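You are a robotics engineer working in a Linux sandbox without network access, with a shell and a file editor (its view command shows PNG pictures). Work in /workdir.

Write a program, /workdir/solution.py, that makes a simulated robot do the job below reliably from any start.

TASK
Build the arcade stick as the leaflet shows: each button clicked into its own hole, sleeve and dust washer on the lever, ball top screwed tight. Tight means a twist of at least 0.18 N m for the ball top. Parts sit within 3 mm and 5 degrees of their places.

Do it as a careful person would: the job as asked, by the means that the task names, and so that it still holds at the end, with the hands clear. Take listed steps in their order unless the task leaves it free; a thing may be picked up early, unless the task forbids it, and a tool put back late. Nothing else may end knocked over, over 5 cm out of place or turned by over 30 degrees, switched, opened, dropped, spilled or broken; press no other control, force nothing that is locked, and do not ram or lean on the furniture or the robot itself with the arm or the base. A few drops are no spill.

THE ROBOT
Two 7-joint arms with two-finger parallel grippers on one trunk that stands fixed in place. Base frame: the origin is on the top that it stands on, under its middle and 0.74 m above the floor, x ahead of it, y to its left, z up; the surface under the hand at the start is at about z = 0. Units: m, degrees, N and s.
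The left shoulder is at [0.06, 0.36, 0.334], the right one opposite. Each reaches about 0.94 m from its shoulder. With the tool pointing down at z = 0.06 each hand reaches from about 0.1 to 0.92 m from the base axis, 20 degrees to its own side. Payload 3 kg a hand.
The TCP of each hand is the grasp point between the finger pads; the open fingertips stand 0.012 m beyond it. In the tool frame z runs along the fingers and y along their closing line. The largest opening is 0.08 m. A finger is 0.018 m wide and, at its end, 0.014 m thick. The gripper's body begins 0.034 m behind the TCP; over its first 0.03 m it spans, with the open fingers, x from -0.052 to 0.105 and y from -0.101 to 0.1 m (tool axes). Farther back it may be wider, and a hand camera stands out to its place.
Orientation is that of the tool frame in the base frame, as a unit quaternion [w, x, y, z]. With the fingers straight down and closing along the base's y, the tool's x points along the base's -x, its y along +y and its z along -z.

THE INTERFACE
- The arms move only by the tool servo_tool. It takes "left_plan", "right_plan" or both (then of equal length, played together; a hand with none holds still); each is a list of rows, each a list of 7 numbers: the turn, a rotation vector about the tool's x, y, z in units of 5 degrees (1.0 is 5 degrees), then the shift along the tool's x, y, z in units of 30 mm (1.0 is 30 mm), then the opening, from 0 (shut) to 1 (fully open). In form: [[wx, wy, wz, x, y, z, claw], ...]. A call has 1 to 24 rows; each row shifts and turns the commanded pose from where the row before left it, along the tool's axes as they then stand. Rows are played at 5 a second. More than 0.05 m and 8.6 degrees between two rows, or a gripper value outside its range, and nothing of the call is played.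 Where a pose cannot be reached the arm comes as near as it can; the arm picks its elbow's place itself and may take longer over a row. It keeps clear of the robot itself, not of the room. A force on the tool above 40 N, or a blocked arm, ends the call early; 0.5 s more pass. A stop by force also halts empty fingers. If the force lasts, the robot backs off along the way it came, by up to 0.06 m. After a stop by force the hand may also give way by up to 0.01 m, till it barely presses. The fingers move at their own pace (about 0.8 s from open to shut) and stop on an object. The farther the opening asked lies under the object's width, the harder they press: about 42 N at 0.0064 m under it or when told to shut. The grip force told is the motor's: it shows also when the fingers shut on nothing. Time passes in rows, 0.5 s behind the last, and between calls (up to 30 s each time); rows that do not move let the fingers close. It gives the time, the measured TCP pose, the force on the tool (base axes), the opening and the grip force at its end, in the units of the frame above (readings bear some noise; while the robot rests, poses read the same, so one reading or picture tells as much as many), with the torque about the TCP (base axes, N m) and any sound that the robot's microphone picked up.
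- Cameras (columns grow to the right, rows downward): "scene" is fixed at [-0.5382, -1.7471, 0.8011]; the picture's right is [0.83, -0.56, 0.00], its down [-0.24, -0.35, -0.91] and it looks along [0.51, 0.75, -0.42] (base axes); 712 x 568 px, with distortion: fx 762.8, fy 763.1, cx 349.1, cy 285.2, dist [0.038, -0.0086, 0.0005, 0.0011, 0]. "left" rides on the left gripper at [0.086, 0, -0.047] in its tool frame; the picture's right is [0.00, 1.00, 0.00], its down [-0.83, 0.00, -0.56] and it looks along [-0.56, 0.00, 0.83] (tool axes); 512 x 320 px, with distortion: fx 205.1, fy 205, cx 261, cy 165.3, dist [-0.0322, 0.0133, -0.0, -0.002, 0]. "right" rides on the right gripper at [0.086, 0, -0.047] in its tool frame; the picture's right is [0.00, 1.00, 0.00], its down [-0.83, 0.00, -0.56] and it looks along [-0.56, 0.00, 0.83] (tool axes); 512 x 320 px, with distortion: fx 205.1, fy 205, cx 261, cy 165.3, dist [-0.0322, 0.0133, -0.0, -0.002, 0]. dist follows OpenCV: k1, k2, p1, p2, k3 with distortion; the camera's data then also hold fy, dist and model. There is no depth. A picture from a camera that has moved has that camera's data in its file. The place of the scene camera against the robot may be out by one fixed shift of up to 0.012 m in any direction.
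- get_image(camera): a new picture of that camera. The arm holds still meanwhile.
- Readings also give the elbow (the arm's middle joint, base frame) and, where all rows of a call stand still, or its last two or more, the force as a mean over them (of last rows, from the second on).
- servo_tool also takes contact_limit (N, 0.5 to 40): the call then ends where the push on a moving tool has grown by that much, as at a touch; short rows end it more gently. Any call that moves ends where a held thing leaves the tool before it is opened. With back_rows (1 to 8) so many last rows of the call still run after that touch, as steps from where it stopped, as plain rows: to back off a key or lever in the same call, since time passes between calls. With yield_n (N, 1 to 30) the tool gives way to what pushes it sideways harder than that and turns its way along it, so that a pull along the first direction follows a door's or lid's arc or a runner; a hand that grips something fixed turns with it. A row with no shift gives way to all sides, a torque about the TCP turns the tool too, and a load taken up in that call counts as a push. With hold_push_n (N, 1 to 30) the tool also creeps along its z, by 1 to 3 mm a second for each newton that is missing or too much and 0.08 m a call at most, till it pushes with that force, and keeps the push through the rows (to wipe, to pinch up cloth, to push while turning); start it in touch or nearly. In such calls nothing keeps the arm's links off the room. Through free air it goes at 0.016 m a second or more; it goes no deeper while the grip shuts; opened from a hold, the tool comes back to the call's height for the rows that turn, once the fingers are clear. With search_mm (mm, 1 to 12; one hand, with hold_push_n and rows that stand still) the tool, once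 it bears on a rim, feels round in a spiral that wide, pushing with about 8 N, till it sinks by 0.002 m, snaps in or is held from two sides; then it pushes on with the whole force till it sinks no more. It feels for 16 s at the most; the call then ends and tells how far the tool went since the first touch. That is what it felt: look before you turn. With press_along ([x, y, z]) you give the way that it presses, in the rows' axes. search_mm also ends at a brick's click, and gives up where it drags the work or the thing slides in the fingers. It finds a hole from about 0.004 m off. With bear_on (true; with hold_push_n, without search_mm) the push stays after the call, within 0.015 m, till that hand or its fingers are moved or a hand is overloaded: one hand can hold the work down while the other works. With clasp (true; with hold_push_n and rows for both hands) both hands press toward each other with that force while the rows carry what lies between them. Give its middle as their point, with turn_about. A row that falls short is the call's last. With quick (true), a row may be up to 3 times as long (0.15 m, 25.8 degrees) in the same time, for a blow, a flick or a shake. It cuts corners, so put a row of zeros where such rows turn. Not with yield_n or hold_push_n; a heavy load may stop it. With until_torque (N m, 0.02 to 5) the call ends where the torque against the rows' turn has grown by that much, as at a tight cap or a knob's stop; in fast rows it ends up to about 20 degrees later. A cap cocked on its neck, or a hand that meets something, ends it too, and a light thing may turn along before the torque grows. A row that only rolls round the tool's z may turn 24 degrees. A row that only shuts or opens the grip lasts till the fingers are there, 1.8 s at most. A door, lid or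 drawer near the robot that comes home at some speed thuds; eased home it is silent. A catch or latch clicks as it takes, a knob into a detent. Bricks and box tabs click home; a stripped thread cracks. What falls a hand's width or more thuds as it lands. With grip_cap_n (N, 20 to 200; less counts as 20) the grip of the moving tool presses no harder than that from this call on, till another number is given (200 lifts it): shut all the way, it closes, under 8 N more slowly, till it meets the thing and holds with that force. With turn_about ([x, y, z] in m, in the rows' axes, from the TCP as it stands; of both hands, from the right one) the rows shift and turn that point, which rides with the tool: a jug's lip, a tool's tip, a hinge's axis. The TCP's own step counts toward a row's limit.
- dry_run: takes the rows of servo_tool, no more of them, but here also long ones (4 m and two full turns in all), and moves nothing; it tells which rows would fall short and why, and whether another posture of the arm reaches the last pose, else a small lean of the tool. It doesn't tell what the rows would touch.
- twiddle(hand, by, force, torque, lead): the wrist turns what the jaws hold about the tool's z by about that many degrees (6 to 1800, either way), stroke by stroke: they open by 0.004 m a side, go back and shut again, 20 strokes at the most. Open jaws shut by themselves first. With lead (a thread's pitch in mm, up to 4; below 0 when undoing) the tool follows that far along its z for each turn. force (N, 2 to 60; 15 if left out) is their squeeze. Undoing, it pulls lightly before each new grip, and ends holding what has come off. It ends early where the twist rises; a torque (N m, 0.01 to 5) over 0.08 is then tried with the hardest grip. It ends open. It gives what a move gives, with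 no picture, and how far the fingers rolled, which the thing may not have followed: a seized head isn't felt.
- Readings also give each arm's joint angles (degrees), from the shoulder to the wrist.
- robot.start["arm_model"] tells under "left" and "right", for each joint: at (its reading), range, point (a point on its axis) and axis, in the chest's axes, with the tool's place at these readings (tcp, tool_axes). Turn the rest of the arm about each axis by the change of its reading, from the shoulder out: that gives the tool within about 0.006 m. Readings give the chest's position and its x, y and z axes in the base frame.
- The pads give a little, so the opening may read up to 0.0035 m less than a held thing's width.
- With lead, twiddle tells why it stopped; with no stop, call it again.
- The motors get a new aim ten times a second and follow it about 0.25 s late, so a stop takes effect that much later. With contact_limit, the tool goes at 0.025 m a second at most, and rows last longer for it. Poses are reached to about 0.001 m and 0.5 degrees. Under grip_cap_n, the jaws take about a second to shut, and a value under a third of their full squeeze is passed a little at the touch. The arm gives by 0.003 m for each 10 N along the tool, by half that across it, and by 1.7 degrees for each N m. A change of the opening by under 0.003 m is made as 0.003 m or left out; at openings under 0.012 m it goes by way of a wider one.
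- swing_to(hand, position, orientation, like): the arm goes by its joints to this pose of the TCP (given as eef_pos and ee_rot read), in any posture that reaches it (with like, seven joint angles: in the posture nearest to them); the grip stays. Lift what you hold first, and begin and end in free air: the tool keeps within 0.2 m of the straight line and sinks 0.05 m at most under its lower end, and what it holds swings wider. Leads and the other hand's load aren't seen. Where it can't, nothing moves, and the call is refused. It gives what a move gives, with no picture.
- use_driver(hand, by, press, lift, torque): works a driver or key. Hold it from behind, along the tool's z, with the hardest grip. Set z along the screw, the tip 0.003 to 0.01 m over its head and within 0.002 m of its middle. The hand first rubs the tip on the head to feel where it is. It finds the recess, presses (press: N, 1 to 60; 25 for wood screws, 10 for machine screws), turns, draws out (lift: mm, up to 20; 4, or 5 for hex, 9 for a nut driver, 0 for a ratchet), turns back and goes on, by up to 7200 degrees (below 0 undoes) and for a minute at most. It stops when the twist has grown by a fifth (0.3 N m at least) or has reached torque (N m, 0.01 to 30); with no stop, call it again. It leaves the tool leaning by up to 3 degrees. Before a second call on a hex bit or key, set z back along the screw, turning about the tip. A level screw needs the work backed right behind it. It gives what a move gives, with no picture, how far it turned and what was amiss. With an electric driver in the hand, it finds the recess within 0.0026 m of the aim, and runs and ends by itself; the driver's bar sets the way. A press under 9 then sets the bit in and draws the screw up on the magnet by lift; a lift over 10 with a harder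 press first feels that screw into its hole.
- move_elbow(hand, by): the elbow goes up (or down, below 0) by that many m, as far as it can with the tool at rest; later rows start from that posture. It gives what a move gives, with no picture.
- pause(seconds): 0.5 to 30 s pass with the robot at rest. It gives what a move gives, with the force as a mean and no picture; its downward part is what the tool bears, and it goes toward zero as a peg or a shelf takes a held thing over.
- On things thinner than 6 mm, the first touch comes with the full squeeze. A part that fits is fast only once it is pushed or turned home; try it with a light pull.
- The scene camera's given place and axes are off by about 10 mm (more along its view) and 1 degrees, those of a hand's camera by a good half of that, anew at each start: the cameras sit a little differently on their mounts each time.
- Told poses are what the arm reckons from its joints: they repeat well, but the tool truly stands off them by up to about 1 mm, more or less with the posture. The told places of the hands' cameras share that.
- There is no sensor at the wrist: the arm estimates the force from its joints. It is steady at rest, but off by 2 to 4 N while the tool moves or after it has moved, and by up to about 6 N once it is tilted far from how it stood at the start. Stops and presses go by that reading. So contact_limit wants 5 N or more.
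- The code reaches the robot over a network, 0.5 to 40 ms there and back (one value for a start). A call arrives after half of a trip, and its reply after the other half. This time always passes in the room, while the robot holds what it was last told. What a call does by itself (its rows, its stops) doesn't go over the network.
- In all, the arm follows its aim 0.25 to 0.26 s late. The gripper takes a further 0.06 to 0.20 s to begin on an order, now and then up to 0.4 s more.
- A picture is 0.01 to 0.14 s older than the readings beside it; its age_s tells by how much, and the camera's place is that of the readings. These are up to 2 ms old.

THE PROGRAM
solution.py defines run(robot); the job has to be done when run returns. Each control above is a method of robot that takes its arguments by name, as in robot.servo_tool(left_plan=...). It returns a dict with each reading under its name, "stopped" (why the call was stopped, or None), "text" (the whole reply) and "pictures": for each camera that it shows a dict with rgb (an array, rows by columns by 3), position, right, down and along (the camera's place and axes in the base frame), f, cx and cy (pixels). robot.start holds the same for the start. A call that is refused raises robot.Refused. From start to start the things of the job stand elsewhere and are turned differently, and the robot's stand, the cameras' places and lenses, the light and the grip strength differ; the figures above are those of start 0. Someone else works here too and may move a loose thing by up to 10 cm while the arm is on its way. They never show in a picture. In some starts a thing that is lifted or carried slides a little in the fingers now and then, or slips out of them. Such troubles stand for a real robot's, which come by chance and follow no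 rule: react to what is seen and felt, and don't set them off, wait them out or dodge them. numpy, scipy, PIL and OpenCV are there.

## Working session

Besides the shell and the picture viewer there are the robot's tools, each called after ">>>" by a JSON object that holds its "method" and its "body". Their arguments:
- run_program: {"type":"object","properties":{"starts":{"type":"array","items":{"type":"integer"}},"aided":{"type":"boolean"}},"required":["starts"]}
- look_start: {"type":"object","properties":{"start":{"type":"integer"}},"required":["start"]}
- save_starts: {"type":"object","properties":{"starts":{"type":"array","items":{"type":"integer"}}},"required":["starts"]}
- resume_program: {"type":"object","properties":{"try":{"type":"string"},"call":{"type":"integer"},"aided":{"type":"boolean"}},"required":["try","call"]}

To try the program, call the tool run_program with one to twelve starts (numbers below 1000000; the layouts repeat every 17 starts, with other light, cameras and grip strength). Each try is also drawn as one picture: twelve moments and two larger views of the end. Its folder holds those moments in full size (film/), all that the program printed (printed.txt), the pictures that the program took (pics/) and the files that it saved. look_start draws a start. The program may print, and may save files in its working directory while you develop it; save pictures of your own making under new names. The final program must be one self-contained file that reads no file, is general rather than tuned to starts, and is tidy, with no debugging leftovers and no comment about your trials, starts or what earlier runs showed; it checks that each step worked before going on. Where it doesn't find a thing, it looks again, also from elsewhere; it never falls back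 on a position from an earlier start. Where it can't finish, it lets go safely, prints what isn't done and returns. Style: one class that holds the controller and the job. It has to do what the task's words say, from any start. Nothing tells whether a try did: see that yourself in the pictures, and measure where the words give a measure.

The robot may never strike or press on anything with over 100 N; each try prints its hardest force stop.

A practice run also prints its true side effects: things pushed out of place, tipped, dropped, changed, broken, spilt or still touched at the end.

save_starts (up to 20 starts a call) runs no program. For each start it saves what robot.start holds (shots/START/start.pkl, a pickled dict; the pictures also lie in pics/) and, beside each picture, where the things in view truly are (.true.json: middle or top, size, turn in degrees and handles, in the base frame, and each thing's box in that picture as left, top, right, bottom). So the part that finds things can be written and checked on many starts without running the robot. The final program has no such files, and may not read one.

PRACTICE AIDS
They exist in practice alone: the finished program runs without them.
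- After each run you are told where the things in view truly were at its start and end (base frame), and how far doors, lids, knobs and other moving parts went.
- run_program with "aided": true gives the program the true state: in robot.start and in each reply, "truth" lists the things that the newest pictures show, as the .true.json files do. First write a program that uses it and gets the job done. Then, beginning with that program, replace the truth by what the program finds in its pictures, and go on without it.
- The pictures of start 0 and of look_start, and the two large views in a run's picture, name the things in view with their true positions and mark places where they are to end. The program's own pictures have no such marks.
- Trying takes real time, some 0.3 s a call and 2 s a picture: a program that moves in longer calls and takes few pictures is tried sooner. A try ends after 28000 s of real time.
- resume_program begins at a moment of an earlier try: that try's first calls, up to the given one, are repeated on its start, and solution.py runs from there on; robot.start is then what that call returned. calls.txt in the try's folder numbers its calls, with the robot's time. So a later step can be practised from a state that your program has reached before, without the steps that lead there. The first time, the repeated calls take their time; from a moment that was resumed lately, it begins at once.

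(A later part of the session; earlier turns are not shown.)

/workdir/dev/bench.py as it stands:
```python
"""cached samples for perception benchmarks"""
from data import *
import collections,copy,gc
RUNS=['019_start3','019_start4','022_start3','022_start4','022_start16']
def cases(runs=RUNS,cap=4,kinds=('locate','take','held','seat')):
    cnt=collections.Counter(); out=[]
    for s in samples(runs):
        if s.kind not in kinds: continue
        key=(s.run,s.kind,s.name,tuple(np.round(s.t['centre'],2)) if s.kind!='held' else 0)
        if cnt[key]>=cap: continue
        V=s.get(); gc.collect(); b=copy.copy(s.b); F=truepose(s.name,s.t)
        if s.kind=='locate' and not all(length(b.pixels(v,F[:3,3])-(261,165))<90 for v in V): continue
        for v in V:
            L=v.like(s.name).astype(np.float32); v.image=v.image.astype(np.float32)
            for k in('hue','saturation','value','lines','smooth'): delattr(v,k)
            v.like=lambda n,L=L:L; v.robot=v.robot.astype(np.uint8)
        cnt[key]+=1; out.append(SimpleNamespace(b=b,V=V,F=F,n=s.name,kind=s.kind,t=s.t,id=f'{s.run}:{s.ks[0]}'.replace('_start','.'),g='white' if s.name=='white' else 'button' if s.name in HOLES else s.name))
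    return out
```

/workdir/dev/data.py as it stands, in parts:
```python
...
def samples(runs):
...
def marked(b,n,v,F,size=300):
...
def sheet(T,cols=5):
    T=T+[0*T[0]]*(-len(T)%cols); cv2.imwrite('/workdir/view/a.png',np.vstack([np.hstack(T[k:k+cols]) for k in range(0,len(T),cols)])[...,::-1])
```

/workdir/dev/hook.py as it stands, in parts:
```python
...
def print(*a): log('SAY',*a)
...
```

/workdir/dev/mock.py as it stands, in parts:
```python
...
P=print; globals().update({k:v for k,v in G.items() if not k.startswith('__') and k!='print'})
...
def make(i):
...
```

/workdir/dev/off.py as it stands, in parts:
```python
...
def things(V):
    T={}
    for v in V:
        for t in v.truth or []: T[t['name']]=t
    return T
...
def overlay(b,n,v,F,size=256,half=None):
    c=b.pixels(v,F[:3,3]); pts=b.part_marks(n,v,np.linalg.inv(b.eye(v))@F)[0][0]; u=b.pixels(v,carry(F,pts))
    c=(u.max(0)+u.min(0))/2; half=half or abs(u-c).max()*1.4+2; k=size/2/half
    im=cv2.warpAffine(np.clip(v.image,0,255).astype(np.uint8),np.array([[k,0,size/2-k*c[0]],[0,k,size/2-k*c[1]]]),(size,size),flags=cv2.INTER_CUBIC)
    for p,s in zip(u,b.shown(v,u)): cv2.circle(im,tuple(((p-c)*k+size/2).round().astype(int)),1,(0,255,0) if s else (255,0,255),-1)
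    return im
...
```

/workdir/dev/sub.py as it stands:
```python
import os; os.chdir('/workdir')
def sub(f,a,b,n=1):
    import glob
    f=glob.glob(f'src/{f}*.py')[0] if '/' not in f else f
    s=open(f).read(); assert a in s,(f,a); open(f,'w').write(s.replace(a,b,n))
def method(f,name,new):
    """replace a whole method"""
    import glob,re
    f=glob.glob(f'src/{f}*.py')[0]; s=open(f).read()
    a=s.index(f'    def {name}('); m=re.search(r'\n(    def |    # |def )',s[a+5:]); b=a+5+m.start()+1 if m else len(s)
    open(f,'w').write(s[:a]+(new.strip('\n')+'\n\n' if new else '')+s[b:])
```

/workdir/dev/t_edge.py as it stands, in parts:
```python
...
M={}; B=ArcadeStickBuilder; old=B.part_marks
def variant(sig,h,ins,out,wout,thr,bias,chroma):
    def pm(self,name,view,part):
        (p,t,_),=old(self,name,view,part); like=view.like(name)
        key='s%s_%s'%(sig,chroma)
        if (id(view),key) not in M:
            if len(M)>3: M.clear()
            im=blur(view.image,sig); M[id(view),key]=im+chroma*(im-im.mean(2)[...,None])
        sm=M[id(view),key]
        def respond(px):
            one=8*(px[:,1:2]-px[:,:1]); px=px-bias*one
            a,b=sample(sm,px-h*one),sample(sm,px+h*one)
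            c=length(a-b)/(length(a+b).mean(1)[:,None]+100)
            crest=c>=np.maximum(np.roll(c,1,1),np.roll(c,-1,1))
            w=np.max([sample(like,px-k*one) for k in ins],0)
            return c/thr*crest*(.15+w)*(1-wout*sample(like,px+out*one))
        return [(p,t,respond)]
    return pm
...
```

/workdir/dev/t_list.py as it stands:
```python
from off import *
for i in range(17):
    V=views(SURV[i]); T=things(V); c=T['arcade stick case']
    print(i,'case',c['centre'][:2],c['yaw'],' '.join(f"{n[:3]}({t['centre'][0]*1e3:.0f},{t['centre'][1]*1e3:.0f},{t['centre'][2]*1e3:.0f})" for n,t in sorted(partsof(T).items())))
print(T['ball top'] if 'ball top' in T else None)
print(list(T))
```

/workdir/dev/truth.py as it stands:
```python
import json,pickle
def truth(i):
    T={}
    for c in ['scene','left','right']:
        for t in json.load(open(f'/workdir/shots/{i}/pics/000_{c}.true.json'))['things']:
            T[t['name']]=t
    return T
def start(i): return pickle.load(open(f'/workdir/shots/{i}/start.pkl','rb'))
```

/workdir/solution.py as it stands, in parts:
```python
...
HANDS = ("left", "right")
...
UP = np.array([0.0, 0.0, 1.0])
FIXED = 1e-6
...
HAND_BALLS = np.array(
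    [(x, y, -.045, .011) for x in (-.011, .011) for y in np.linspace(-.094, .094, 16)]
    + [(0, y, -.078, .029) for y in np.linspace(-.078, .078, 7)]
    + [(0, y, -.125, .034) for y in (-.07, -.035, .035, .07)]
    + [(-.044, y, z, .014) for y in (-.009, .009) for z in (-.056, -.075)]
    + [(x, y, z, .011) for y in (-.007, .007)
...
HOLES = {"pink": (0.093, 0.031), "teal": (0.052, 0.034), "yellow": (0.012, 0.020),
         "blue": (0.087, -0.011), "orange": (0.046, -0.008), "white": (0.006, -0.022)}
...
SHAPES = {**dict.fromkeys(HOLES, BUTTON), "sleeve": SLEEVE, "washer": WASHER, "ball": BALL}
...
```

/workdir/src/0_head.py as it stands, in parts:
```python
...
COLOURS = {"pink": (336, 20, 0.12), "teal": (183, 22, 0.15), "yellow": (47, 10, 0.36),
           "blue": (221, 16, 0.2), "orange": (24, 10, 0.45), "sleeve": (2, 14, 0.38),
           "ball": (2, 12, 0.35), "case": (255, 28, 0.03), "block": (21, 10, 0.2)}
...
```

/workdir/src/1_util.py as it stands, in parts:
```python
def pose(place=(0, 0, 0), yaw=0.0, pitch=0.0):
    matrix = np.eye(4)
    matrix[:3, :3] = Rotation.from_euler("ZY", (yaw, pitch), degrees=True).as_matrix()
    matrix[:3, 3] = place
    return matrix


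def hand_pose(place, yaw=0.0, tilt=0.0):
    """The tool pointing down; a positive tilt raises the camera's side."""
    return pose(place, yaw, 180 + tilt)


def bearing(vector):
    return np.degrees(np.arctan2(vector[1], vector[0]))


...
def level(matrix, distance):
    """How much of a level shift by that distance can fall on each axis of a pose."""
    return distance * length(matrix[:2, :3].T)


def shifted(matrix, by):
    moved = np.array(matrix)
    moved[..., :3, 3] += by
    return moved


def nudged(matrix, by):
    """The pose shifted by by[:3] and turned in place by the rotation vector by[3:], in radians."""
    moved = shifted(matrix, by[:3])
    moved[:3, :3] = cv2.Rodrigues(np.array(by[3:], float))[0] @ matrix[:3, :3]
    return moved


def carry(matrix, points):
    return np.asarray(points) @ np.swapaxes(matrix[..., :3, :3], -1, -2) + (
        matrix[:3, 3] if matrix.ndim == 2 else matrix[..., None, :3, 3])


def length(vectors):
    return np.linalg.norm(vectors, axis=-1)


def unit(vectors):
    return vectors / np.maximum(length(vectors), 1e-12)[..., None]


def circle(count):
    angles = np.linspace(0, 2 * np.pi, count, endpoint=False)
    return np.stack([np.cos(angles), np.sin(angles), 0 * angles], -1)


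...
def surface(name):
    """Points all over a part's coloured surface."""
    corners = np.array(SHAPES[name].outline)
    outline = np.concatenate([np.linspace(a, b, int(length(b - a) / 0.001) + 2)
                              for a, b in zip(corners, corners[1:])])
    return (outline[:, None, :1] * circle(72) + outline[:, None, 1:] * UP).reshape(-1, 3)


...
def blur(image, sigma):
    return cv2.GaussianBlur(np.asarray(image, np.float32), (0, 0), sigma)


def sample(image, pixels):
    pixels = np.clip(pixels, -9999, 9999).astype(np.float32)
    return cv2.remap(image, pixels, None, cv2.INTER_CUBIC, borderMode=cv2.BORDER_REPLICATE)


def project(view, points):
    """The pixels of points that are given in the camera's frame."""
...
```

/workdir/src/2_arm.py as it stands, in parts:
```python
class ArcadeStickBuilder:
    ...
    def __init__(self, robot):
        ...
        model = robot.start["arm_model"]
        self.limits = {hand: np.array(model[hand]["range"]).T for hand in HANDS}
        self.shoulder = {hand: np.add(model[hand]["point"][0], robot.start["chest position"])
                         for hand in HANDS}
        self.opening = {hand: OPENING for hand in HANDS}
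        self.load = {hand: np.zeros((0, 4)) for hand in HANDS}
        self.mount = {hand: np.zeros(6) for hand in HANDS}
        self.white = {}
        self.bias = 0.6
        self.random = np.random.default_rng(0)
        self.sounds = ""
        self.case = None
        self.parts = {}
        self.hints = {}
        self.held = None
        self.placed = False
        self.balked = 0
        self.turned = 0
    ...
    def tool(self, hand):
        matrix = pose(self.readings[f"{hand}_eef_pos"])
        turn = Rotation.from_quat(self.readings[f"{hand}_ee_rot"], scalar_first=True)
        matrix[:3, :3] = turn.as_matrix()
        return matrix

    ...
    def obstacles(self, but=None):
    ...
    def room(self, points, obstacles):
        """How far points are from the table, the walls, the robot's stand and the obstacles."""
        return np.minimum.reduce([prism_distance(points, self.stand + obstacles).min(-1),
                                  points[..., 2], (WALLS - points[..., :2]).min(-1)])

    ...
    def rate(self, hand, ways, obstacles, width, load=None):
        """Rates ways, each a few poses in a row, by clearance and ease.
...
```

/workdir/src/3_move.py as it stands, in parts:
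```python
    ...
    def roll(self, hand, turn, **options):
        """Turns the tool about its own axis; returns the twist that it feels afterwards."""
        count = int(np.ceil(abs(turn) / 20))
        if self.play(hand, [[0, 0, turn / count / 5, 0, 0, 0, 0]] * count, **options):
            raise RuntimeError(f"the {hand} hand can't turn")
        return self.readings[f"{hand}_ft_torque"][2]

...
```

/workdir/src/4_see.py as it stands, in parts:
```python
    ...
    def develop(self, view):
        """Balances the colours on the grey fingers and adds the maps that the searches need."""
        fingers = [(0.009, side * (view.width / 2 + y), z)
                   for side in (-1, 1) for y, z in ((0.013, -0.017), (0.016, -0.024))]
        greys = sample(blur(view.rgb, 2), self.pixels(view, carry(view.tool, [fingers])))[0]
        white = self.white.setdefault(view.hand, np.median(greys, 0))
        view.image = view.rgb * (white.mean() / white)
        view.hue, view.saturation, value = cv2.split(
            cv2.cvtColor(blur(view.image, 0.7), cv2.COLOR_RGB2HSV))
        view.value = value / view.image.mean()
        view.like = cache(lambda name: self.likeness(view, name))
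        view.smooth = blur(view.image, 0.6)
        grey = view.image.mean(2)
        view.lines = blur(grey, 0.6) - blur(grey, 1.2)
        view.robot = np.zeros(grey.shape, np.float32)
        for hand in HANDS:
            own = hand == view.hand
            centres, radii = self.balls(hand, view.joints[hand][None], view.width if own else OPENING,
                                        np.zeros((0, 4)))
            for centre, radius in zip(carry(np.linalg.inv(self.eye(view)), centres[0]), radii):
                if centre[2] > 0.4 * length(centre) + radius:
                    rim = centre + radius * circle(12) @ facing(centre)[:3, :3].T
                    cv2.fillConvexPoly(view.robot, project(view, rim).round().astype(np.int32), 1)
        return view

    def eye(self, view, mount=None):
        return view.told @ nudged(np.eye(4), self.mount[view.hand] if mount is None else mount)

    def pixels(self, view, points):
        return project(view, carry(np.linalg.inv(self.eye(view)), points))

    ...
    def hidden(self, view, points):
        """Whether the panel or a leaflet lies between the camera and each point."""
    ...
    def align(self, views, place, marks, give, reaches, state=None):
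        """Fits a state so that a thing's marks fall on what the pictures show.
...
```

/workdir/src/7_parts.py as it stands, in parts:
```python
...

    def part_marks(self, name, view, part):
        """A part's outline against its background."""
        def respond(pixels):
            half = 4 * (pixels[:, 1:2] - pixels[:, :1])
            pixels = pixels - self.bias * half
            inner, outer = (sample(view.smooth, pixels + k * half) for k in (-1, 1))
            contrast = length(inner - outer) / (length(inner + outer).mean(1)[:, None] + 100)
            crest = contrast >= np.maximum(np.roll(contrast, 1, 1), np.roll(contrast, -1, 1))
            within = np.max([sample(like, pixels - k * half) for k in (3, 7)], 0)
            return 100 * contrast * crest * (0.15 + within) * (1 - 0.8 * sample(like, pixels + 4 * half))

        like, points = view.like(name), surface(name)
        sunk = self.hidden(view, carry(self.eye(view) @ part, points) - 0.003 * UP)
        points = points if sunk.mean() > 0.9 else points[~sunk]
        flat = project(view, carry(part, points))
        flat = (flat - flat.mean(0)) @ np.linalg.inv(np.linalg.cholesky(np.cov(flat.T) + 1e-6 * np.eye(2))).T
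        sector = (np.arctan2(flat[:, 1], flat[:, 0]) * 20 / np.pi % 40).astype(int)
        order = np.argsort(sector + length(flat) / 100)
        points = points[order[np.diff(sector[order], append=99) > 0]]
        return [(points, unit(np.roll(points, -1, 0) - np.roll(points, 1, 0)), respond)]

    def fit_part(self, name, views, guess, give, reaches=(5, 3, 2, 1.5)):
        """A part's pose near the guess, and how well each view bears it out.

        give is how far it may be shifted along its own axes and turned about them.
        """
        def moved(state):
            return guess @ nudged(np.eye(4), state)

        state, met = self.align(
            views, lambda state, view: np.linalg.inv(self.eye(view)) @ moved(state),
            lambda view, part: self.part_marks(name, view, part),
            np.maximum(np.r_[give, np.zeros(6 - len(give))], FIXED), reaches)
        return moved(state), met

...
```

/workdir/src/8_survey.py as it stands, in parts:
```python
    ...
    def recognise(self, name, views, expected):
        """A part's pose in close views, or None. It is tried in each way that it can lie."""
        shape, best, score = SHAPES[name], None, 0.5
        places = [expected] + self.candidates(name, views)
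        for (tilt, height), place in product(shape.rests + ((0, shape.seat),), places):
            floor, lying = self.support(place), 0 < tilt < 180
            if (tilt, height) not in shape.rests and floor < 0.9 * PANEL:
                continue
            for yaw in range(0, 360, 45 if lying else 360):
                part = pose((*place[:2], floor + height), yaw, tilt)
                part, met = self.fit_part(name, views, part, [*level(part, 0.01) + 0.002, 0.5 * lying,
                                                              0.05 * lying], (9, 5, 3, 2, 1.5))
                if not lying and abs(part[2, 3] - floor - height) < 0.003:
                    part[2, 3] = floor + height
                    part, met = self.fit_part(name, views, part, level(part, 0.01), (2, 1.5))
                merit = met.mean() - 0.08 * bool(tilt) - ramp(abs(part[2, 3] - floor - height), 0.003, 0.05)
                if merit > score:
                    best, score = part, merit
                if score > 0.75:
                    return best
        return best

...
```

```bash
cd /workdir/dev && python3 - <<'E'
from sub import *
method('7','part_marks','''
    def part_marks(self, name, view, part):
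        """A part's outline against its background."""
        def respond(pixels):
            step = 8 * (pixels[:, 1:2] - pixels[:, :1])
            inner, outer = sample(view.vivid, pixels - step), sample(view.vivid, pixels + step)
            contrast = length(inner - outer) / (length(inner + outer).mean(1)[:, None] + 100)
            crest = contrast >= np.maximum(np.roll(contrast, 1, 1), np.roll(contrast, -1, 1))
            within = np.max([sample(like, pixels - k * step) for k in (1.5, 3.5)], 0)
            return 60 * contrast * crest * (0.15 + within) * (1 - 0.8 * sample(like, pixels + 3 * step))

        like, points = view.like(name), surface(name)
        sunk = self.hidden(view, carry(self.eye(view) @ part, points) - 0.003 * UP)
        points = points if sunk.mean() > 0.9 else points[~sunk]
        flat = project(view, carry(part, points))
        flat = (flat - flat.mean(0)) @ np.linalg.inv(np.linalg.cholesky(np.cov(flat.T) + 1e-6 * np.eye(2))).T
        sector = (np.arctan2(flat[:, 1], flat[:, 0]) * 20 / np.pi % 40).astype(int)
        order = np.argsort(sector + length(flat) / 100)
        points = points[order[np.diff(sector[order], append=99) > 0]]
        return [(points, unit(np.roll(points, -1, 0) - np.roll(points, 1, 0)), respond)]
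''')
sub('4','view.smooth = blur(view.image, 0.6)\n        grey = view.image.mean(2)\n','grey = view.image.mean(2)\n        view.vivid = blur(3 * view.image - 2 * grey[..., None], 0.7)\n')
sub('2','        self.bias = 0.6\n','')
sub('dev/bench.py',",'smooth')",")")
E
cat > t_tmp.py <<'E'
from bench import *
C=cases(['022_start3','022_start4'],cap=1); T=[]; seen=collections.Counter()
for c in C:
    b=c.b
    if seen[c.kind,c.g]>=2 or c.kind not in('held','locate'): continue
    seen[c.kind,c.g]+=1
    if c.kind=='held': G,m=b.fit_part(c.n,c.V,c.V[0].tool@b.held.part,[.004,.0005,.004],(5,3,2))
    else: G,m=b.fit_part(c.n,c.V,c.F,[.01,.01,FIXED],(5,3,2))
    k=m.argmin(); im=marked(b,c.n,c.V[k],G); cv2.putText(im,f'{c.id} {m[k]:.2f}',(3,14),0,.5,(255,255,255)); T.append(im)
sheet(T)
E
python3 t_tmp.py
```

```text
(no output)
```

View /workdir/view/a.png

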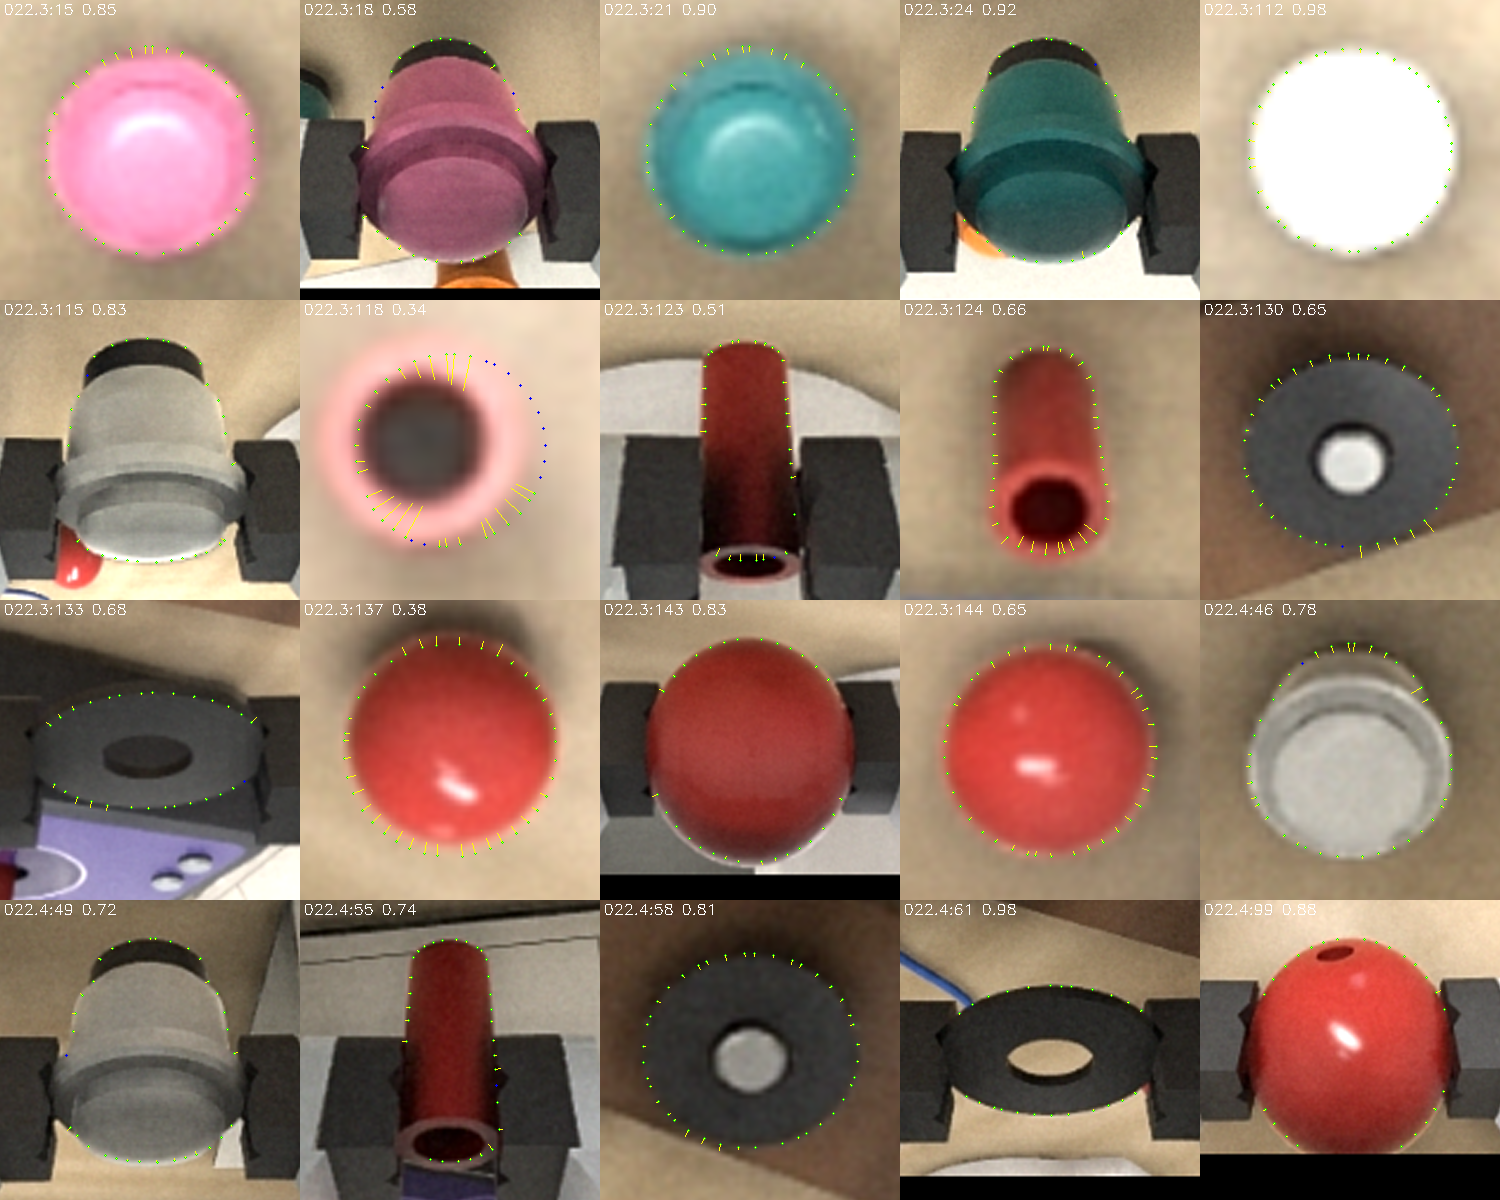

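```bash
cd /workdir/dev && python3 - <<'E'
from sub import *
sub('0','"sleeve": (2, 14, 0.38)','"sleeve": (2, 14, 0.16)')
s=open('dev/t_edge.py').read()
a=s.index('def variant'); b=s.index('def ev')
s=s[:a]+'''def variant(sig,h,ins,out,wout,gain,cap,chroma,gam):
    def pm(self,name,view,part):
        (p,t,_),=old(self,name,view,part); like=view.like(name)
        key=sig,chroma,gam
        if (id(view),key) not in M:
            if len(M)>3: M.clear()
            im=blur(128*(view.image/128)**gam,sig); M[id(view),key]=im+chroma*(im-im.mean(2)[...,None])
        sm=M[id(view),key]
        def respond(px):
            one=8*(px[:,1:2]-px[:,:1])
            a,b=sample(sm,px-h*one),sample(sm,px+h*one)
            c=length(a-b)/(length(a+b).mean(1)[:,None]+100/gam**2)/gam
            crest=c>=np.maximum(np.roll(c,1,1),np.roll(c,-1,1))
            w=np.max([sample(like,px-k*one) for k in ins],0)
            return cap*np.tanh(c*gain/cap)*crest*(.15+w)*(1-wout*sample(like,px+out*one))
        return [(p,t,respond)]
    return pm
'''+s[b:]
open('dev/t_edge.py','w').write(s)
E
ulimit -v 3000000; time timeout 500 python3 t_edge.py '[(.7,1,(1.5,3.5),3,.8,60,99,2,1),(.7,1,(1.5,3.5),3,.8,60,99,2,2),(.7,1,(1,3),2,.8,60,10,2,1),(.7,1,(1,3),2,.8,60,10,2,2),(.7,1,(1,3),2,.8,80,10,2,1.5),(.7,.75,(1,3),2,.8,120,10,3,2),(.7,1,(1,3),2,.8,100,10,4,2)]'
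```

```text
247
(0.7, 1, (1.5, 3.5), 3, 0.8, 60, 99, 2, 1) 
    Hbal 1.7/0.80 Hbun 1.1/0.75 Hsle 2.1/0.86 Hwar 2.1/0.83 Hwhe 1.0/0.74 ball 1.2/0.73 butn 1.0/0.79 butS 1.3/0.90 slee 1.2/0.50 wasr 1.3/0.72 whie 0.4/0.89
(0.7, 1, (1.5, 3.5), 3, 0.8, 60, 99, 2, 2) 
    Hbal 1.4/0.83 Hbun 0.9/0.70 Hsle 2.9/0.84 Hwar 2.6/0.79 Hwhe 1.0/0.70 ball 1.2/0.87 butn 1.0/0.75 butS 1.6/0.67 slee 1.4/0.50 wasr 1.2/0.67 whie 0.4/0.86
(0.7, 1, (1, 3), 2, 0.8, 60, 10, 2, 1) 
    Hbal 1.8/0.83 Hbun 1.1/0.72 Hsle 2.2/0.86 Hwar 2.0/0.82 Hwhe 1.2/0.74 ball 1.2/0.71 butn 1.0/0.78 butS 1.3/0.91 slee 0.9/0.60 wasr 1.3/0.73 whie 0.4/0.89
(0.7, 1, (1, 3), 2, 0.8, 60, 10, 2, 2) 
    Hbal 1.5/0.84 Hbun 1.0/0.67 Hsle 2.6/0.83 Hwar 2.5/0.78 Hwhe 1.3/0.70 ball 1.2/0.87 butn 1.0/0.76 butS 1.4/0.77 slee 0.9/0.56 wasr 1.3/0.67 whie 0.4/0.86
(0.7, 1, (1, 3), 2, 0.8, 80, 10, 2, 1.5) 
    Hbal 1.6/0.84 Hbun 1.0/0.73 Hsle 2.4/0.85 Hwar 2.2/0.81 Hwhe 1.2/0.74 ball 1.2/0.83 butn 1.0/0.78 butS 1.3/0.84 slee 0.9/0.61 wasr 1.3/0.70 whie 0.5/0.88
(0.7, 0.75, (1, 3), 2, 0.8, 120, 10, 3, 2) 
    Hbal 1.5/0.81 Hbun 1.2/0.67 Hsle 2.7/0.87 Hwar 2.1/0.76 Hwhe 1.1/0.72 ball 1.2/0.83 butn 1.0/0.72 butS 1.3/0.74 slee 0.9/0.61 wasr 1.3/0.68 whie 0.5/0.86
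(0.7, 1, (1, 3), 2, 0.8, 100, 10, 4, 2) 
    Hbal 1.4/0.84 Hbun 1.1/0.72 Hsle 2.6/0.80 Hwar 2.6/0.80 Hwhe 1.1/0.72 ball 1.2/0.84 butn 1.0/0.75 butS 1.4/0.77 slee 0.9/0.60 wasr 1.2/0.68 whie 0.5/0.85
real	0m41.811s
user	0m40.702s
sys	0m1.647s
```

```bash
cd /workdir/dev && python3 - <<'E'
from sub import *
sub('7','''for k in (1.5, 3.5)], 0)
            return 60 * contrast * crest * (0.15 + within) * (1 - 0.8 * sample(like, pixels + 3 * step))''','''for k in (1, 3)], 0)
            beyond = sample(like, pixels + 2 * step)
            return 10 * np.tanh(6 * contrast) * crest * (0.15 + within) * (1 - 0.8 * beyond)''')
sub('7','reaches=(5, 3, 2, 1.5)','reaches=(6, 3, 2.5)')
sub('8','(9, 5, 3, 2, 1.5)','(9, 5, 3, 2.5)'); sub('8','level(part, 0.01), (2, 1.5))','level(part, 0.01), (3, 2.5))')
E
cat > t_held.py <<'E'
from bench import *
C=cases(sys.argv[1:] or RUNS,cap=99,kinds=('held',)); R=collections.defaultdict(list)
def check(b,n,v,F):
    fits=[b.fit_part(n,[v],shifted(F,k*b.eye(v)[:3,1]),[.002,.001,.002,0,.05*(n!='ball')],(8,4,2.5)) for k in np.arange(-.008,.009,.004)]
    G,m=max(fits,key=lambda f:f[1][0]-8*length((f[0]-F)[:3,3])); P=surface(n)
    return G,m[0],length(b.pixels(v,carry(G,P))-b.pixels(v,carry(F,P))).mean()
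rng=np.random.default_rng(0)
for c in C:
    b=c.b; v=c.V[0]; F=v.tool@b.held.part
    tr=carry(np.linalg.inv(v.tool),c.t['centre'])-carry(b.held.part,-.009*UP*(c.n in HOLES))
    G,m,px=check(b,c.n,v,F); d=(np.linalg.inv(v.tool)@G-b.held.part)[:3,3]*1e3
    if length(tr)>.0025 or px>3.5 or m<.55: print(c.id,c.n,'true',(tr*1e3).round(1),c.t.get('tilt'),'fit',d.round(1),'met %.2f px %.1f'%(m,px))
    else:
        a=rng.uniform(0,6.3); s=v.tool[:3,:3]@[.005*np.cos(a),0,.005*np.sin(a)]
        G2,m2,px2=check(b,c.n,v,shifted(F,s)); R[c.g].append([m,px,px2,1e3*length((G2-F)[:3,3])])
for k in R: a=np.array(R[k]); print(k,len(a),'met,px,px(5mm),err: mean',a.mean(0),'min',a.min(0),'max',a.max(0))
E
ulimit -v 3000000; time python3 t_held.py
```

```text
019.4:92 ball true [-3.8 -0.1 -0.5] 112 fit [-5.7 -0.3 -0.4] met 0.84 px 8.1
019.4:93 ball true [-5.9  0.1 -1.6] 112 fit [-8.3 -0.4 -0.2] met 0.85 px 10.5
019.4:94 ball true [-6.8 -0.1 -0.5] 113 fit [-9.3 -0.2 -0.2] met 0.81 px 11.6
019.4:95 ball true [-6.8  0.1 -1.6] 113 fit [-8.9 -0.1 -1.4] met 0.79 px 14.3
019.4:96 ball true [-10.   -0.2  -1.2] 113 fit [-11.3   0.   -1.2] met 0.71 px 16.4
019.4:97 ball true [-9.5  0.2 -0.6] 113 fit [-10.6   0.1  -1.5] met 0.77 px 16.3
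019.4:98 ball true [-9.7 -0.2 -1.5] 113 fit [-11.    0.   -1.5] met 0.70 px 16.8
019.4:99 ball true [-9.5 -0.4 -1.1] 113 fit [-11.2  -0.2  -1.2] met 0.68 px 16.2
022.3:123 sleeve true [ 1.5  0.2 -3.4] 0 fit [ 1.   0.3 -2.9] met 0.92 px 4.1
022.3:133 washer true [ 1.1 -1.  -0.6] 1 fit [-1.1 -1.3 -0.4] met 0.80 px 3.8
022.3:143 ball true [ 3.1  0.5 -4.2] 1 fit [ 0.5 -0.8 -2.5] met 0.91 px 5.5
022.4:62 washer true [ 2.1 -1.1 -0.7] 1 fit [ 0.9 -0.6 -0.1] met 0.99 px 1.9
022.4:107 ball true [ 6.1  0.7 -2.1] 37 fit [ 2.8 -0.4  0.1] met 0.78 px 4.0
022.4:123 ball true [-1.8  1.1 -1.2] 39 fit [-2.6 -0.3 -0.2] met 0.94 px 4.0
022.16:19 pink true [ 2.7  0.6 -0.6] 1 fit [-1.  -0.9  1.1] met 0.75 px 2.1
button 47 met,px,px(5mm),err: mean [0.77 1.36 7.37 1.59] min [0.58 0.25 1.39 0.18] max [ 0.91  2.87 13.56  6.69]
white 8 met,px,px(5mm),err: mean [0.85 1.64 8.51 1.27] min [0.74 0.49 2.8  0.82] max [ 0.94  3.47 13.95  2.  ]
sleeve 6 met,px,px(5mm),err: mean [0.9  2.13 8.23 2.16] min [0.85 1.05 1.66 1.28] max [ 0.93  3.3  13.04  3.6 ]
washer 4 met,px,px(5mm),err: mean [0.89 1.85 7.97 3.06] min [0.73 1.29 4.67 2.17] max [ 0.96  2.79 12.23  4.44]
ball 18 met,px,px(5mm),err: mean [0.88 1.67 8.83 1.8 ] min [0.75 0.43 1.37 0.24] max [ 0.99  3.01 15.2   4.75]
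real	0m15.663s
user	0m15.569s
sys	0m0.327s
```

```bash
cd /workdir/dev && cat > t_opt2.py <<'E'
from mock import *
for i,n in ((16,'orange'),(3,'sleeve')):
    b=make(i)
    for m in SHAPES:
        if m==n: break
        b.done.append(m)
    sh=SHAPES[n]; tg=carry(b.parts[n],sh.hold*UP); ob=b.obstacles(but=n); P(i,tg,b.case[:3,3],bearing(b.case[:3,0]))
    for g in [(0,0,.004),(.005,0,.004),(.007,0,.008),(0,.01,.004),(0,.018,.004),(.005,.01,.004),(.005,.018,.004),(.005,.018,.008),(.007,.018,.008),(.005,.028,.004)]:
        O=[(y,t,sx,sy) for y in range(0,360,5) for t in range(-34,60,3) for sx in(-1,1) for sy in(-1,1)]
        T=np.array([hand_pose(tg,y,t)@pose(-np.array(g)*[sx,sy,1]) for y,t,sx,sy in O])
        gap=np.concatenate([(b.room(carry(c,HAND_BALLS[:,:3]),ob)-HAND_BALLS[:,3]).min(1) for c in np.array_split(T,10)])
        k=np.argsort(-gap)[:60]; out=[]
        for h in HANDS:
            c,_=b.rate(h,T[k][:,None],ob,.08); j=np.nonzero(np.isfinite(c))[0]
            out.append((h[0],O[k[j[0]]],round(1e3*gap[k[j[0]]].item(),1),round(c[j[0]].item(),1)) if len(j) else None)
        P(g,O[k[0]],'%.1f'%(1e3*gap[k[0]]),out)
E
time python3 t_opt2.py; python3 t_list.py 2>&1 | head -30 | cut -c1-200
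```

```text
16 [ 0.193  -0.361   0.0258] [ 0.3409 -0.3301  0.0525] -89.97377844537698
(0, 0, 0.004) (140, -13, -1, -1) -4.4 [None, None]
(0.005, 0, 0.004) (215, -10, -1, 1) -3.6 [None, None]
(0.007, 0, 0.008) (220, -10, -1, -1) -0.7 [None, None]
(0, 0.01, 0.004) (145, -10, -1, 1) -0.9 [None, None]
(0, 0.018, 0.004) (210, -10, -1, -1) 2.2 [('l', (210, -10, -1, -1), 2.2, 5.0), ('r', (210, -10, -1, -1), 2.2, 7.7)]
(0.005, 0.01, 0.004) (210, -10, -1, -1) 1.4 [None, None]
(0.005, 0.018, 0.004) (210, -7, -1, -1) 4.0 [('l', (210, -7, -1, -1), 4.0, 4.3), ('r', (210, -7, -1, -1), 4.0, 6.9)]
(0.005, 0.018, 0.008) (150, -10, -1, 1) 5.3 [('l', (150, -10, -1, 1), 5.3, 3.7), ('r', (150, -10, -1, 1), 5.3, 6.3)]
(0.007, 0.018, 0.008) (210, -7, -1, -1) 5.8 [('l', (210, -7, -1, -1), 5.8, 3.5), ('r', (210, -7, -1, -1), 5.8, 6.1)]
(0.005, 0.028, 0.004) (205, -7, -1, -1) 7.2 [('l', (205, -7, -1, -1), 7.2, 3.1), ('r', (205, -7, -1, -1), 7.2, 5.5)]
3 [ 0.197 -0.401  0.024] [ 0.3518 -0.4592  0.0524] -94.41272751610491
(0, 0, 0.004) (165, -10, 1, 1) 0.6 [None, None]
(0.005, 0, 0.004) (200, -7, -1, -1) 4.0 [('l', (200, -7, -1, -1), 4.0, 4.3), ('r', (200, -7, -1, -1), 4.0, 6.8)]
(0.007, 0, 0.008) (200, -7, -1, -1) 5.9 [('l', (200, -7, -1, -1), 5.9, 3.6), ('r', (200, -7, -1, -1), 5.9, 6.2)]
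(0, 0.01, 0.004) (195, -7, -1, -1) 5.3 [('l', (195, -7, -1, -1), 5.3, 4.1), ('r', (195, -7, -1, -1), 5.3, 6.3)]
(0, 0.018, 0.004) (135, -4, -1, 1) 6.4 [('l', (135, -4, -1, 1), 6.4, 4.5), ('r', (135, -4, -1, 1), 6.4, 6.1)]
(0.005, 0.01, 0.004) (195, -4, -1, -1) 6.6 [('l', (195, -4, -1, -1), 6.6, 3.9), ('r', (195, -4, -1, -1), 6.6, 5.9)]
(0.005, 0.018, 0.004) (190, -4, -1, -1) 9.4 [('l', (190, -4, -1, -1), 9.4, 4.6), ('r', (190, -4, -1, -1), 9.4, 4.9)]
(0.005, 0.018, 0.008) (135, -4, -1, 1) 10.5 [('l', (135, -4, -1, 1), 10.5, 4.4), ('r', (135, -4, -1, 1), 10.5, 4.7)]
(0.007, 0.018, 0.008) (135, -4, -1, 1) 12.0 [('l', (135, -4, -1, 1), 12.0, 4.0), ('r', (135, -4, -1, 1), 12.0, 4.3)]
(0.005, 0.028, 0.004) (190, -4, -1, -1) 11.2 [('l', (140, -1, -1, 1), 9.4, 3.2), ('r', (190, -4, -1, -1), 11.2, 4.4)]
0 case [0.361, -0.445] -88.0 bal(422,-226,27) blu(170,-431,17) ora(187,-538,17) pin(199,-727,17) sle(184,-227,15) tea(288,-709,17) was(330,-227,23) whi(105,-563,17) yel(205,-624,17)
1 case [0.324, -0.234] -96.0 bal(181,-36,17) blu(152,-512,17) ora(196,-423,17) pin(243,-490,17) sle(447,-222,15) tea(169,-211,17) was(349,-25,23) whi(92,-228,17) yel(431,-470,17)
2 case [0.35, -0.147] -87.0 bal(234,168,17) blu(250,-409,17) ora(167,-45,17) pin(344,-341,17) sle(354,24,15) tea(215,-295,17) was(281,86,23) whi(200,-241,17) yel(435,-336,17)
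3 case [0.351, -0.459] -94.0 bal(203,-240,17) blu(277,-675,17) ora(179,-722,17) pin(203,-596,17) sle(197,-401,15) tea(140,-632,17) was(371,-250,23) whi(208,-474,17) yel(420,-662,17)
4 case [0.33, -0.109] -87.0 bal(156,165,17) blu(192,-179,17) ora(241,-341,17) pin(106,-175,17) sle(446,-96,15) tea(199,-240,17) was(268,125,23) whi(469,-315,17) yel(441,-383,17)
5 case [0.277, -0.15] 91.0 bal(205,154,17) blu(444,-251,17) ora(427,-363,17) pin(308,-347,17) sle(391,31,15) tea(410,-92,17) was(371,118,23) whi(245,-351,17) yel(437,-153,17)
6 case [0.347, -0.104] -90.0 bal(519,81,17) blu(371,-324,17) ora(119,-141,17) pin(250,-430,17) sle(204,-116,15) tea(261,-331,17) was(289,123,23) whi(194,-171,17) yel(392,-389,17)
7 case [0.356, -0.125] -86.0 bal(400,137,17) blu(149,-166,17) ora(212,-248,17) pin(313,-330,17) sle(83,-42,15) tea(370,-393,17) was(253,115,23) whi(184,-39,17) yel(576,-380,17)
8 case [0.356, -0.114] -86.0 bal(363,166,17) blu(260,-297,17) ora(138,-193,17) pin(411,-408,17) sle(156,97,15) tea(203,-103,17) was(330,85,23) whi(198,-310,17) yel(284,-388,17)
9 case [0.236, -0.125] -130.0 bal(333,163,17) blu(463,-254,17) ora(198,-354,17) pin(290,-388,17) sle(288,77,25) tea(275,-322,17) was(330,85,23) whi(371,-338,17) yel(517,-337,17)
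10 case [0.367, -0.403] -89.0 bal(138,-245,17) blu(359,-632,17) ora(247,-511,17) pin(252,-591,17) sle(568,-221,15) tea(94,-561,17) was(330,-215,23) whi(180,-509,17) yel(128,-664,17)
11 case [0.358, -0.418] -87.0 bal(191,-260,17) blu(227,-526,17) ora(162,-416,17) pin(416,-652,17) sle(370,-210,25) tea(89,-703,17) was(322,-226,23) whi(281,-623,17) yel(232,-690,17)
12 case [0.342, -0.138] -88.0 bal(439,144,17) blu(90,-163,17) ora(532,-352,17) pin(277,-345,17) sle(221,-110,15) tea(153,-184,17) was(302,106,23) whi(459,-374,17) yel(269,-414,17)
13 case [0.348, -0.41] -91.0 bal(411,-131,17) blu(293,-696,17) ora(300,-616,17) pin(100,-719,17) sle(189,-479,15) tea(197,-622,17) was(308,-203,23) whi(411,-617,17) yel(356,-632,17)
14 case [0.347, -0.145] -89.0 bal(209,2,17) blu(329,-356,17) ora(219,-314,17) pin(165,-152,17) sle(263,170,15) tea(448,-387,17) was(350,67,23) whi(251,-450,17) yel(209,-227,17)
15 case [0.299, -0.115] -85.0 bal(276,103,27) blu(393,-311,17) ora(266,-430,17) pin(268,-298,17) sle(101,-127,15) tea(556,-363,17) was(367,119,23) whi(208,-316,17) yel(473,-383,17)
16 case [0.34, -0.33] -90.0 bal(451,-154,17) blu(388,-600,17) ora(193,-361,17) pin(176,-258,17) sle(136,-145,15) tea(134,-628,17) was(330,-115,23) whi(246,-591,17) yel(354,-514,17)
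{'name': 'ball top', 'centre': [0.451, -0.154, 0.017], 'size': [0.035, 0.035, 0.034], 'yaw': 91.0, 'tilt': 0, 'foot_top_z': [0.0, 0.034]}
['arcade stick case', 'shaft sleeve', 'dust washer', 'orange arcade button', 'pink arcade button', 'white arcade button', 'teal arcade button', 'blue arcade button', 'yellow arcade button', 'ball top'
real	0m14.055s
user	0m12.709s
sys	0m1.527s
```

```bash
cd /workdir/dev && cat > t_cc.py <<'E'
from data import *
import collections,gc
R=collections.defaultdict(list); T=[]
for s in samples(sys.argv[1:] or ['019_start4','022_start3','022_start4','022_start16']):
    if s.raw[0].tag.split('/')[-1] not in('insert','hover','advance'): continue
    v,=s.get(); b=s.b; gc.collect(); g=b.case
    st,met=b.align([v],lambda st,_:np.linalg.inv(b.eye(v))@nudged(g,st),b.case_marks,.002*np.array([1,1,1,FIXED,FIXED,5]),(6,3,2,1.5))
    L=b.last[0][0]; t=things([v]).get('arcade stick case')
    R[s.kind,'b' if s.name in HOLES else s.name].append([met[0],len(L),*abs(st[:3])*1e3])
    if met[0]<.62:
        print(s.run,s.ks,s.name,met,len(L),st[:3]*1e3,t and (np.array(t['centre'])-g[:3,3])[:2]*1e3)
        im=v.rgb.copy()
        for p,l in zip(b.pixels(v,carry(nudged(g,st),L[:,:3])),L): cv2.circle(im,tuple(p.round().astype(int)),1,(0,255,0) if l[6] else (0,0,255),-1)
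        T.append(im)
for k in sorted(R): a=np.array(R[k]); print(k,len(a),a.mean(0),a.min(0)[:2],a.max(0)[2:])
if T: sheet(T[:9],3)
E
python3 t_cc.py
```

```text
022_start4 [123] ball [0.48] 135 [-0.71 -0.34 -1.05] [0.51 0.  ]
022_start4 [279] ball [0.46] 134 [ 0.35 -0.19  0.26] [1.53 0.14]
('held', 'b') 22 [  0.89 206.41   0.51   0.34   0.28] [  0.68 160.  ] [2.   1.   1.09]
('held', 'ball') 18 [  0.86 152.39   0.19   0.27   0.5 ] [  0.46 134.  ] [0.92 1.33 1.14]
('held', 'sleeve') 3 [  0.96 130.     0.29   0.58   0.47] [ 0.91 74.  ] [0.32 0.81 0.84]
('held', 'washer') 3 [ 0.9  82.67  0.83  0.63  0.71] [ 0.83 72.  ] [2.05 1.   0.94]
('seat', 'b') 18 [  0.92 213.67   0.31   0.29   0.22] [  0.82 165.  ] [1.19 0.93 1.14]
('seat', 'ball') 2 [  0.95 165.     0.61   0.78   0.27] [  0.94 165.  ] [0.97 0.81 0.52]
('seat', 'sleeve') 3 [  0.98 163.67   0.2    0.31   0.19] [  0.97 143.  ] [0.29 0.37 0.42]
('seat', 'washer') 3 [ 0.9  79.67  0.48  0.47  0.11] [ 0.84 72.  ] [1.17 1.03 0.31]
```

View /workdir/view/a.png

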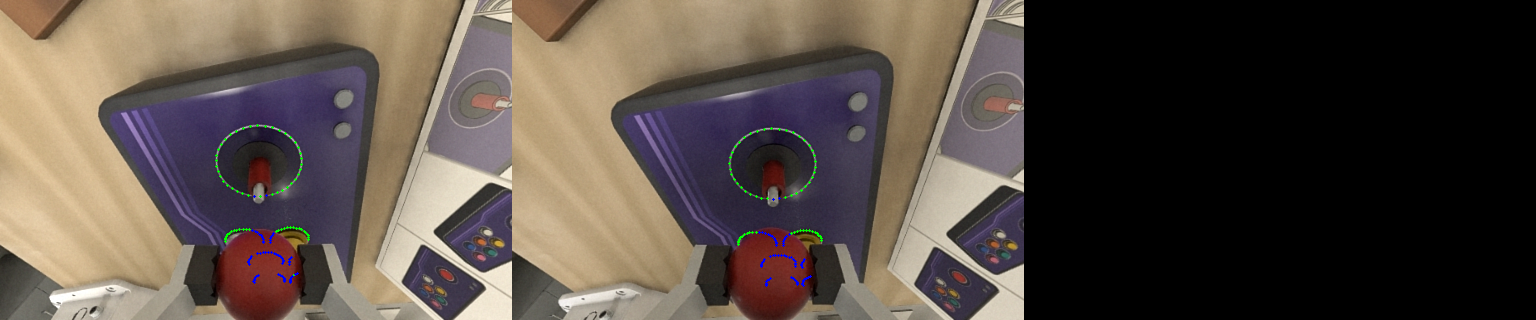

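```bash
cd /workdir && grep -h "^SAY" runs/022_*/log.txt | sort | uniq -c | cut -c1-200; grep -h -B4 "SAY.*held up" runs/022_*/log.txt | sed 's/ T \[.*\] / /; s/  */ /g' | cut -c1-260 | head -40; grep -c REFUSED runs/022_*/log.txt
```

```text
      1 SAY Stopped: gave up on the orange
      1 SAY The ball top is tightened with about 0.36 N m.
      1 SAY The ball top is tightened with about 0.38 N m.
      1 SAY ball: it can't be found
      2 SAY ball: the case isn't where it was
      1 SAY ball: the left arm was held up (out of reach)
      1 SAY ball: the left arm was held up (stopped (left hand): the held thing left the tool; the commanded pose is now the measured one)
      2 SAY ball: the thread hasn't caught
      1 SAY blue: it can't be found
      1 SAY blue: it doesn't go down
      1 SAY blue: the left arm was held up (out of reach)
      5 SAY orange: no arm can get there
      1 SAY orange: the fingers didn't close on it
      4 SAY orange: the left arm was held up (out of reach)
 #213 t=360.4 servo l n6 [ 0.0436 -0.183 0.1432] w 0.0465 F [2.5 0.3 0.4] 
 REFUSED 0.1s swing_to it found no way there; nothing moved [104. 13. -7. 129. -47. 28. 92.] [ 0.007 -0.216 0.188]
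 REFUSED 0.1s swing_to it found no way there; nothing moved [ 63. 31. 35. 129. -65. 46. 91.] [ 0.021 -0.142 0.052]
 #214 t=361.2 servo l n8 [ 0.0425 -0.1811 0.1399] w 0.0465 F [1.7 0.2 1.2] {'left hand out of reach, approached as far as the arm can': "row 1 (row 1: the arm would meet the robot's body; short by 0.016 m and 2.0 degrees)"}
SAY orange: the left arm was held up (out of reach)
--
 #263 t=458.3 servo l n6 [ 0.0576 -0.1151 0.2557] w 0.0465 F [ 2.3 -0.3 0.6] 
 REFUSED 0.2s swing_to it found no way there; nothing moved [106. 6. -7. 134. -45. 32. 92.] [-0.002 -0.189 0.214]
 REFUSED 0.2s swing_to it found no way there; nothing moved [122. -3. -28. 138. -30. 37. 73.] [ 0.043 -0.158 0.253]
 #264 t=460.4 servo l n6 [ 0.054 -0.1373 0.2597] w 0.0465 F [ 2.4 -0.3 -0.2] {'left hand out of reach, approached as far as the arm can': "row 4 (row 4: the arm would meet the robot's body; short by 0.008 m and 3.0 degrees)"}
SAY orange: the left arm was held up (out of reach)
--
 REFUSED 0.1s swing_to it found no way there; nothing moved [ 59. 16. 34. 131. -55. 41. 74.] [ 0.071 -0.177 0.153]
 #289 t=507.7 servo l n6 [ 0.0713 -0.1775 0.1529] w 0.0465 F [1.7 0.2 1.3] 
 REFUSED 0.2s swing_to it found no way there; nothing moved [ 74. 15. 20. 130. -52. 37. 80.] [ 0.051 -0.188 0.155]
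 #290 t=508.4 servo l n6 [ 0.0714 -0.1774 0.1529] w 0.0465 F [1.9 0.3 1.4] {'left hand out of reach, approached as far as the arm can': "row 1 (row 1: the arm would meet the robot's body; short by 0.024 m and 2.0 degrees)"}
SAY orange: the left arm was held up (out of reach)
--
 #311 t=542.7 swing l n0 [ 0.2316 -0.1045 0.1936] w 0.0465 F [ 1. -2.9 -0.9] ('dq 3', [67.0, 8.0, 3.0, 129.0, -1.0, 54.0, -33.0]) 
 #312 t=544.2 swing l n0 [ 0.1294 -0.112 0.1788] w 0.0465 F [ 0.3 -1.8 0. ] ('dq 8', [73.0, 4.0, 8.0, 138.0, -1.0, 42.0, 0.0]) 
 REFUSED 0.2s swing_to it found no way there; nothing moved [ 89. 2. 9. 138. -24. 29. 27.] [-0.001 -0.169 0.224]
 #313 t=548.7 servo l n6 [ 0.0159 -0.1641 0.2198] w 0.0465 F [ 1.3 -0.6 1.6] {'left hand out of reach, approached as far as the arm can': "row 6 (row 6: the arm would meet the robot's body; short by 0.019 m and 3.0 degrees)"}
SAY orange: the left arm was held up (out of reach)
--
 #171 t=257.1 servo l n10 [ 0.3232 -0.1975 0.0855] w 0.0 F [1.2 1. 2.5] {'contact_limit': 7} {'stopped': "stopped in row 10 (left hand): the force on the tool changed by as much as was asked; the commanded pose now lies on the row's line, as far along as the t
 #172 t=258.7 servo l n5 [ 0.3237 -0.1976 0.0747] w 0.0 F [-1.5 3.1 5.7] {'hold_push_n': 16, 'press_along': [-0.0017188473917641393, 0.002247107824157309, 0.9999959980270272]} 
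 #173 t=260.2 servo l n5 [ 0.3237 -0.1977 0.0733] w 0.0 F [-7.3 14.4 29.1] {'hold_push_n': 28, 'press_along': [0.0005282593753532986, 0.0039659472801145375, 0.9999919960700706]} {'heard': 'snap'}
 #174 t=261.7 servo l n5 [ 0.3227 -0.1965 0.1071] w 0.0 F [-0.3 1.1 2.9] 
SAY blue: the left arm was held up (out of reach)
--
fit_part [0.1s] ball 1 [0.2839 0.2676 0.0645] d [ 0.1 -0.5 0.2] lean 98 met [0.55] TRUE [0.284, 0.268, 0.065] tilt 94 yaw 56.0 z [0.039, 0.091]
check_hold [0.1s] ball held [ 0.2 -0. 3.6] slant 72 true [ 0.7 -0.1 3. ] 94 w 0.0333 grip 31.0
route [0.1s] 2
 #835 t=1297.9 swing l n0 [ 0.4099 -0.3393 0.2506] w 0.0 F [-1. -0.7 1.2] ('dq 1', [56.0, 46.0, 9.0, 65.0, 4.0, 64.0, -60.0]) {'stopped': 'stopped (left hand): the held thing left the tool; the commanded pose is now the measured one', 'heard': 'thud', 'stopped
SAY ball: the left arm was held up (stopped (left hand): the held thing left the tool; the commanded pose is now the measured one)
--
 REFUSED 1.0s swing_to it found no way there; nothing moved [ 69. 60. 9. 55. 5. 63. -82.] [ 0.244 -0.414 0.138]
 #860 t=1332.9 swing l n0 [ 0.4017 -0.2378 0.265 ] w 0.0462 F [-0.5 0.7 1.9] ('dq 1', [56.0, 37.0, 8.0, 73.0, -10.0, 82.0, -61.0]) 
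 REFUSED 0.2s swing_to it found no way there; nothing moved [ 69. 60. 9. 55. 5. 63. -82.] [ 0.244 -0.414 0.138]
 #861 t=1337.4 servo l n12 [ 0.2513 -0.4076 0.1417] w 0.0462 F [-0.1 1.7 1.4] {'left hand out of reach, approached as far as the arm can': 'row 12 (row 12: the arm would meet the other arm; short by 0.011 m and 1.0 degrees)'}
runs/022_start16/log.txt:50
runs/022_start3/log.txt:15
runs/022_start4/log.txt:16
```

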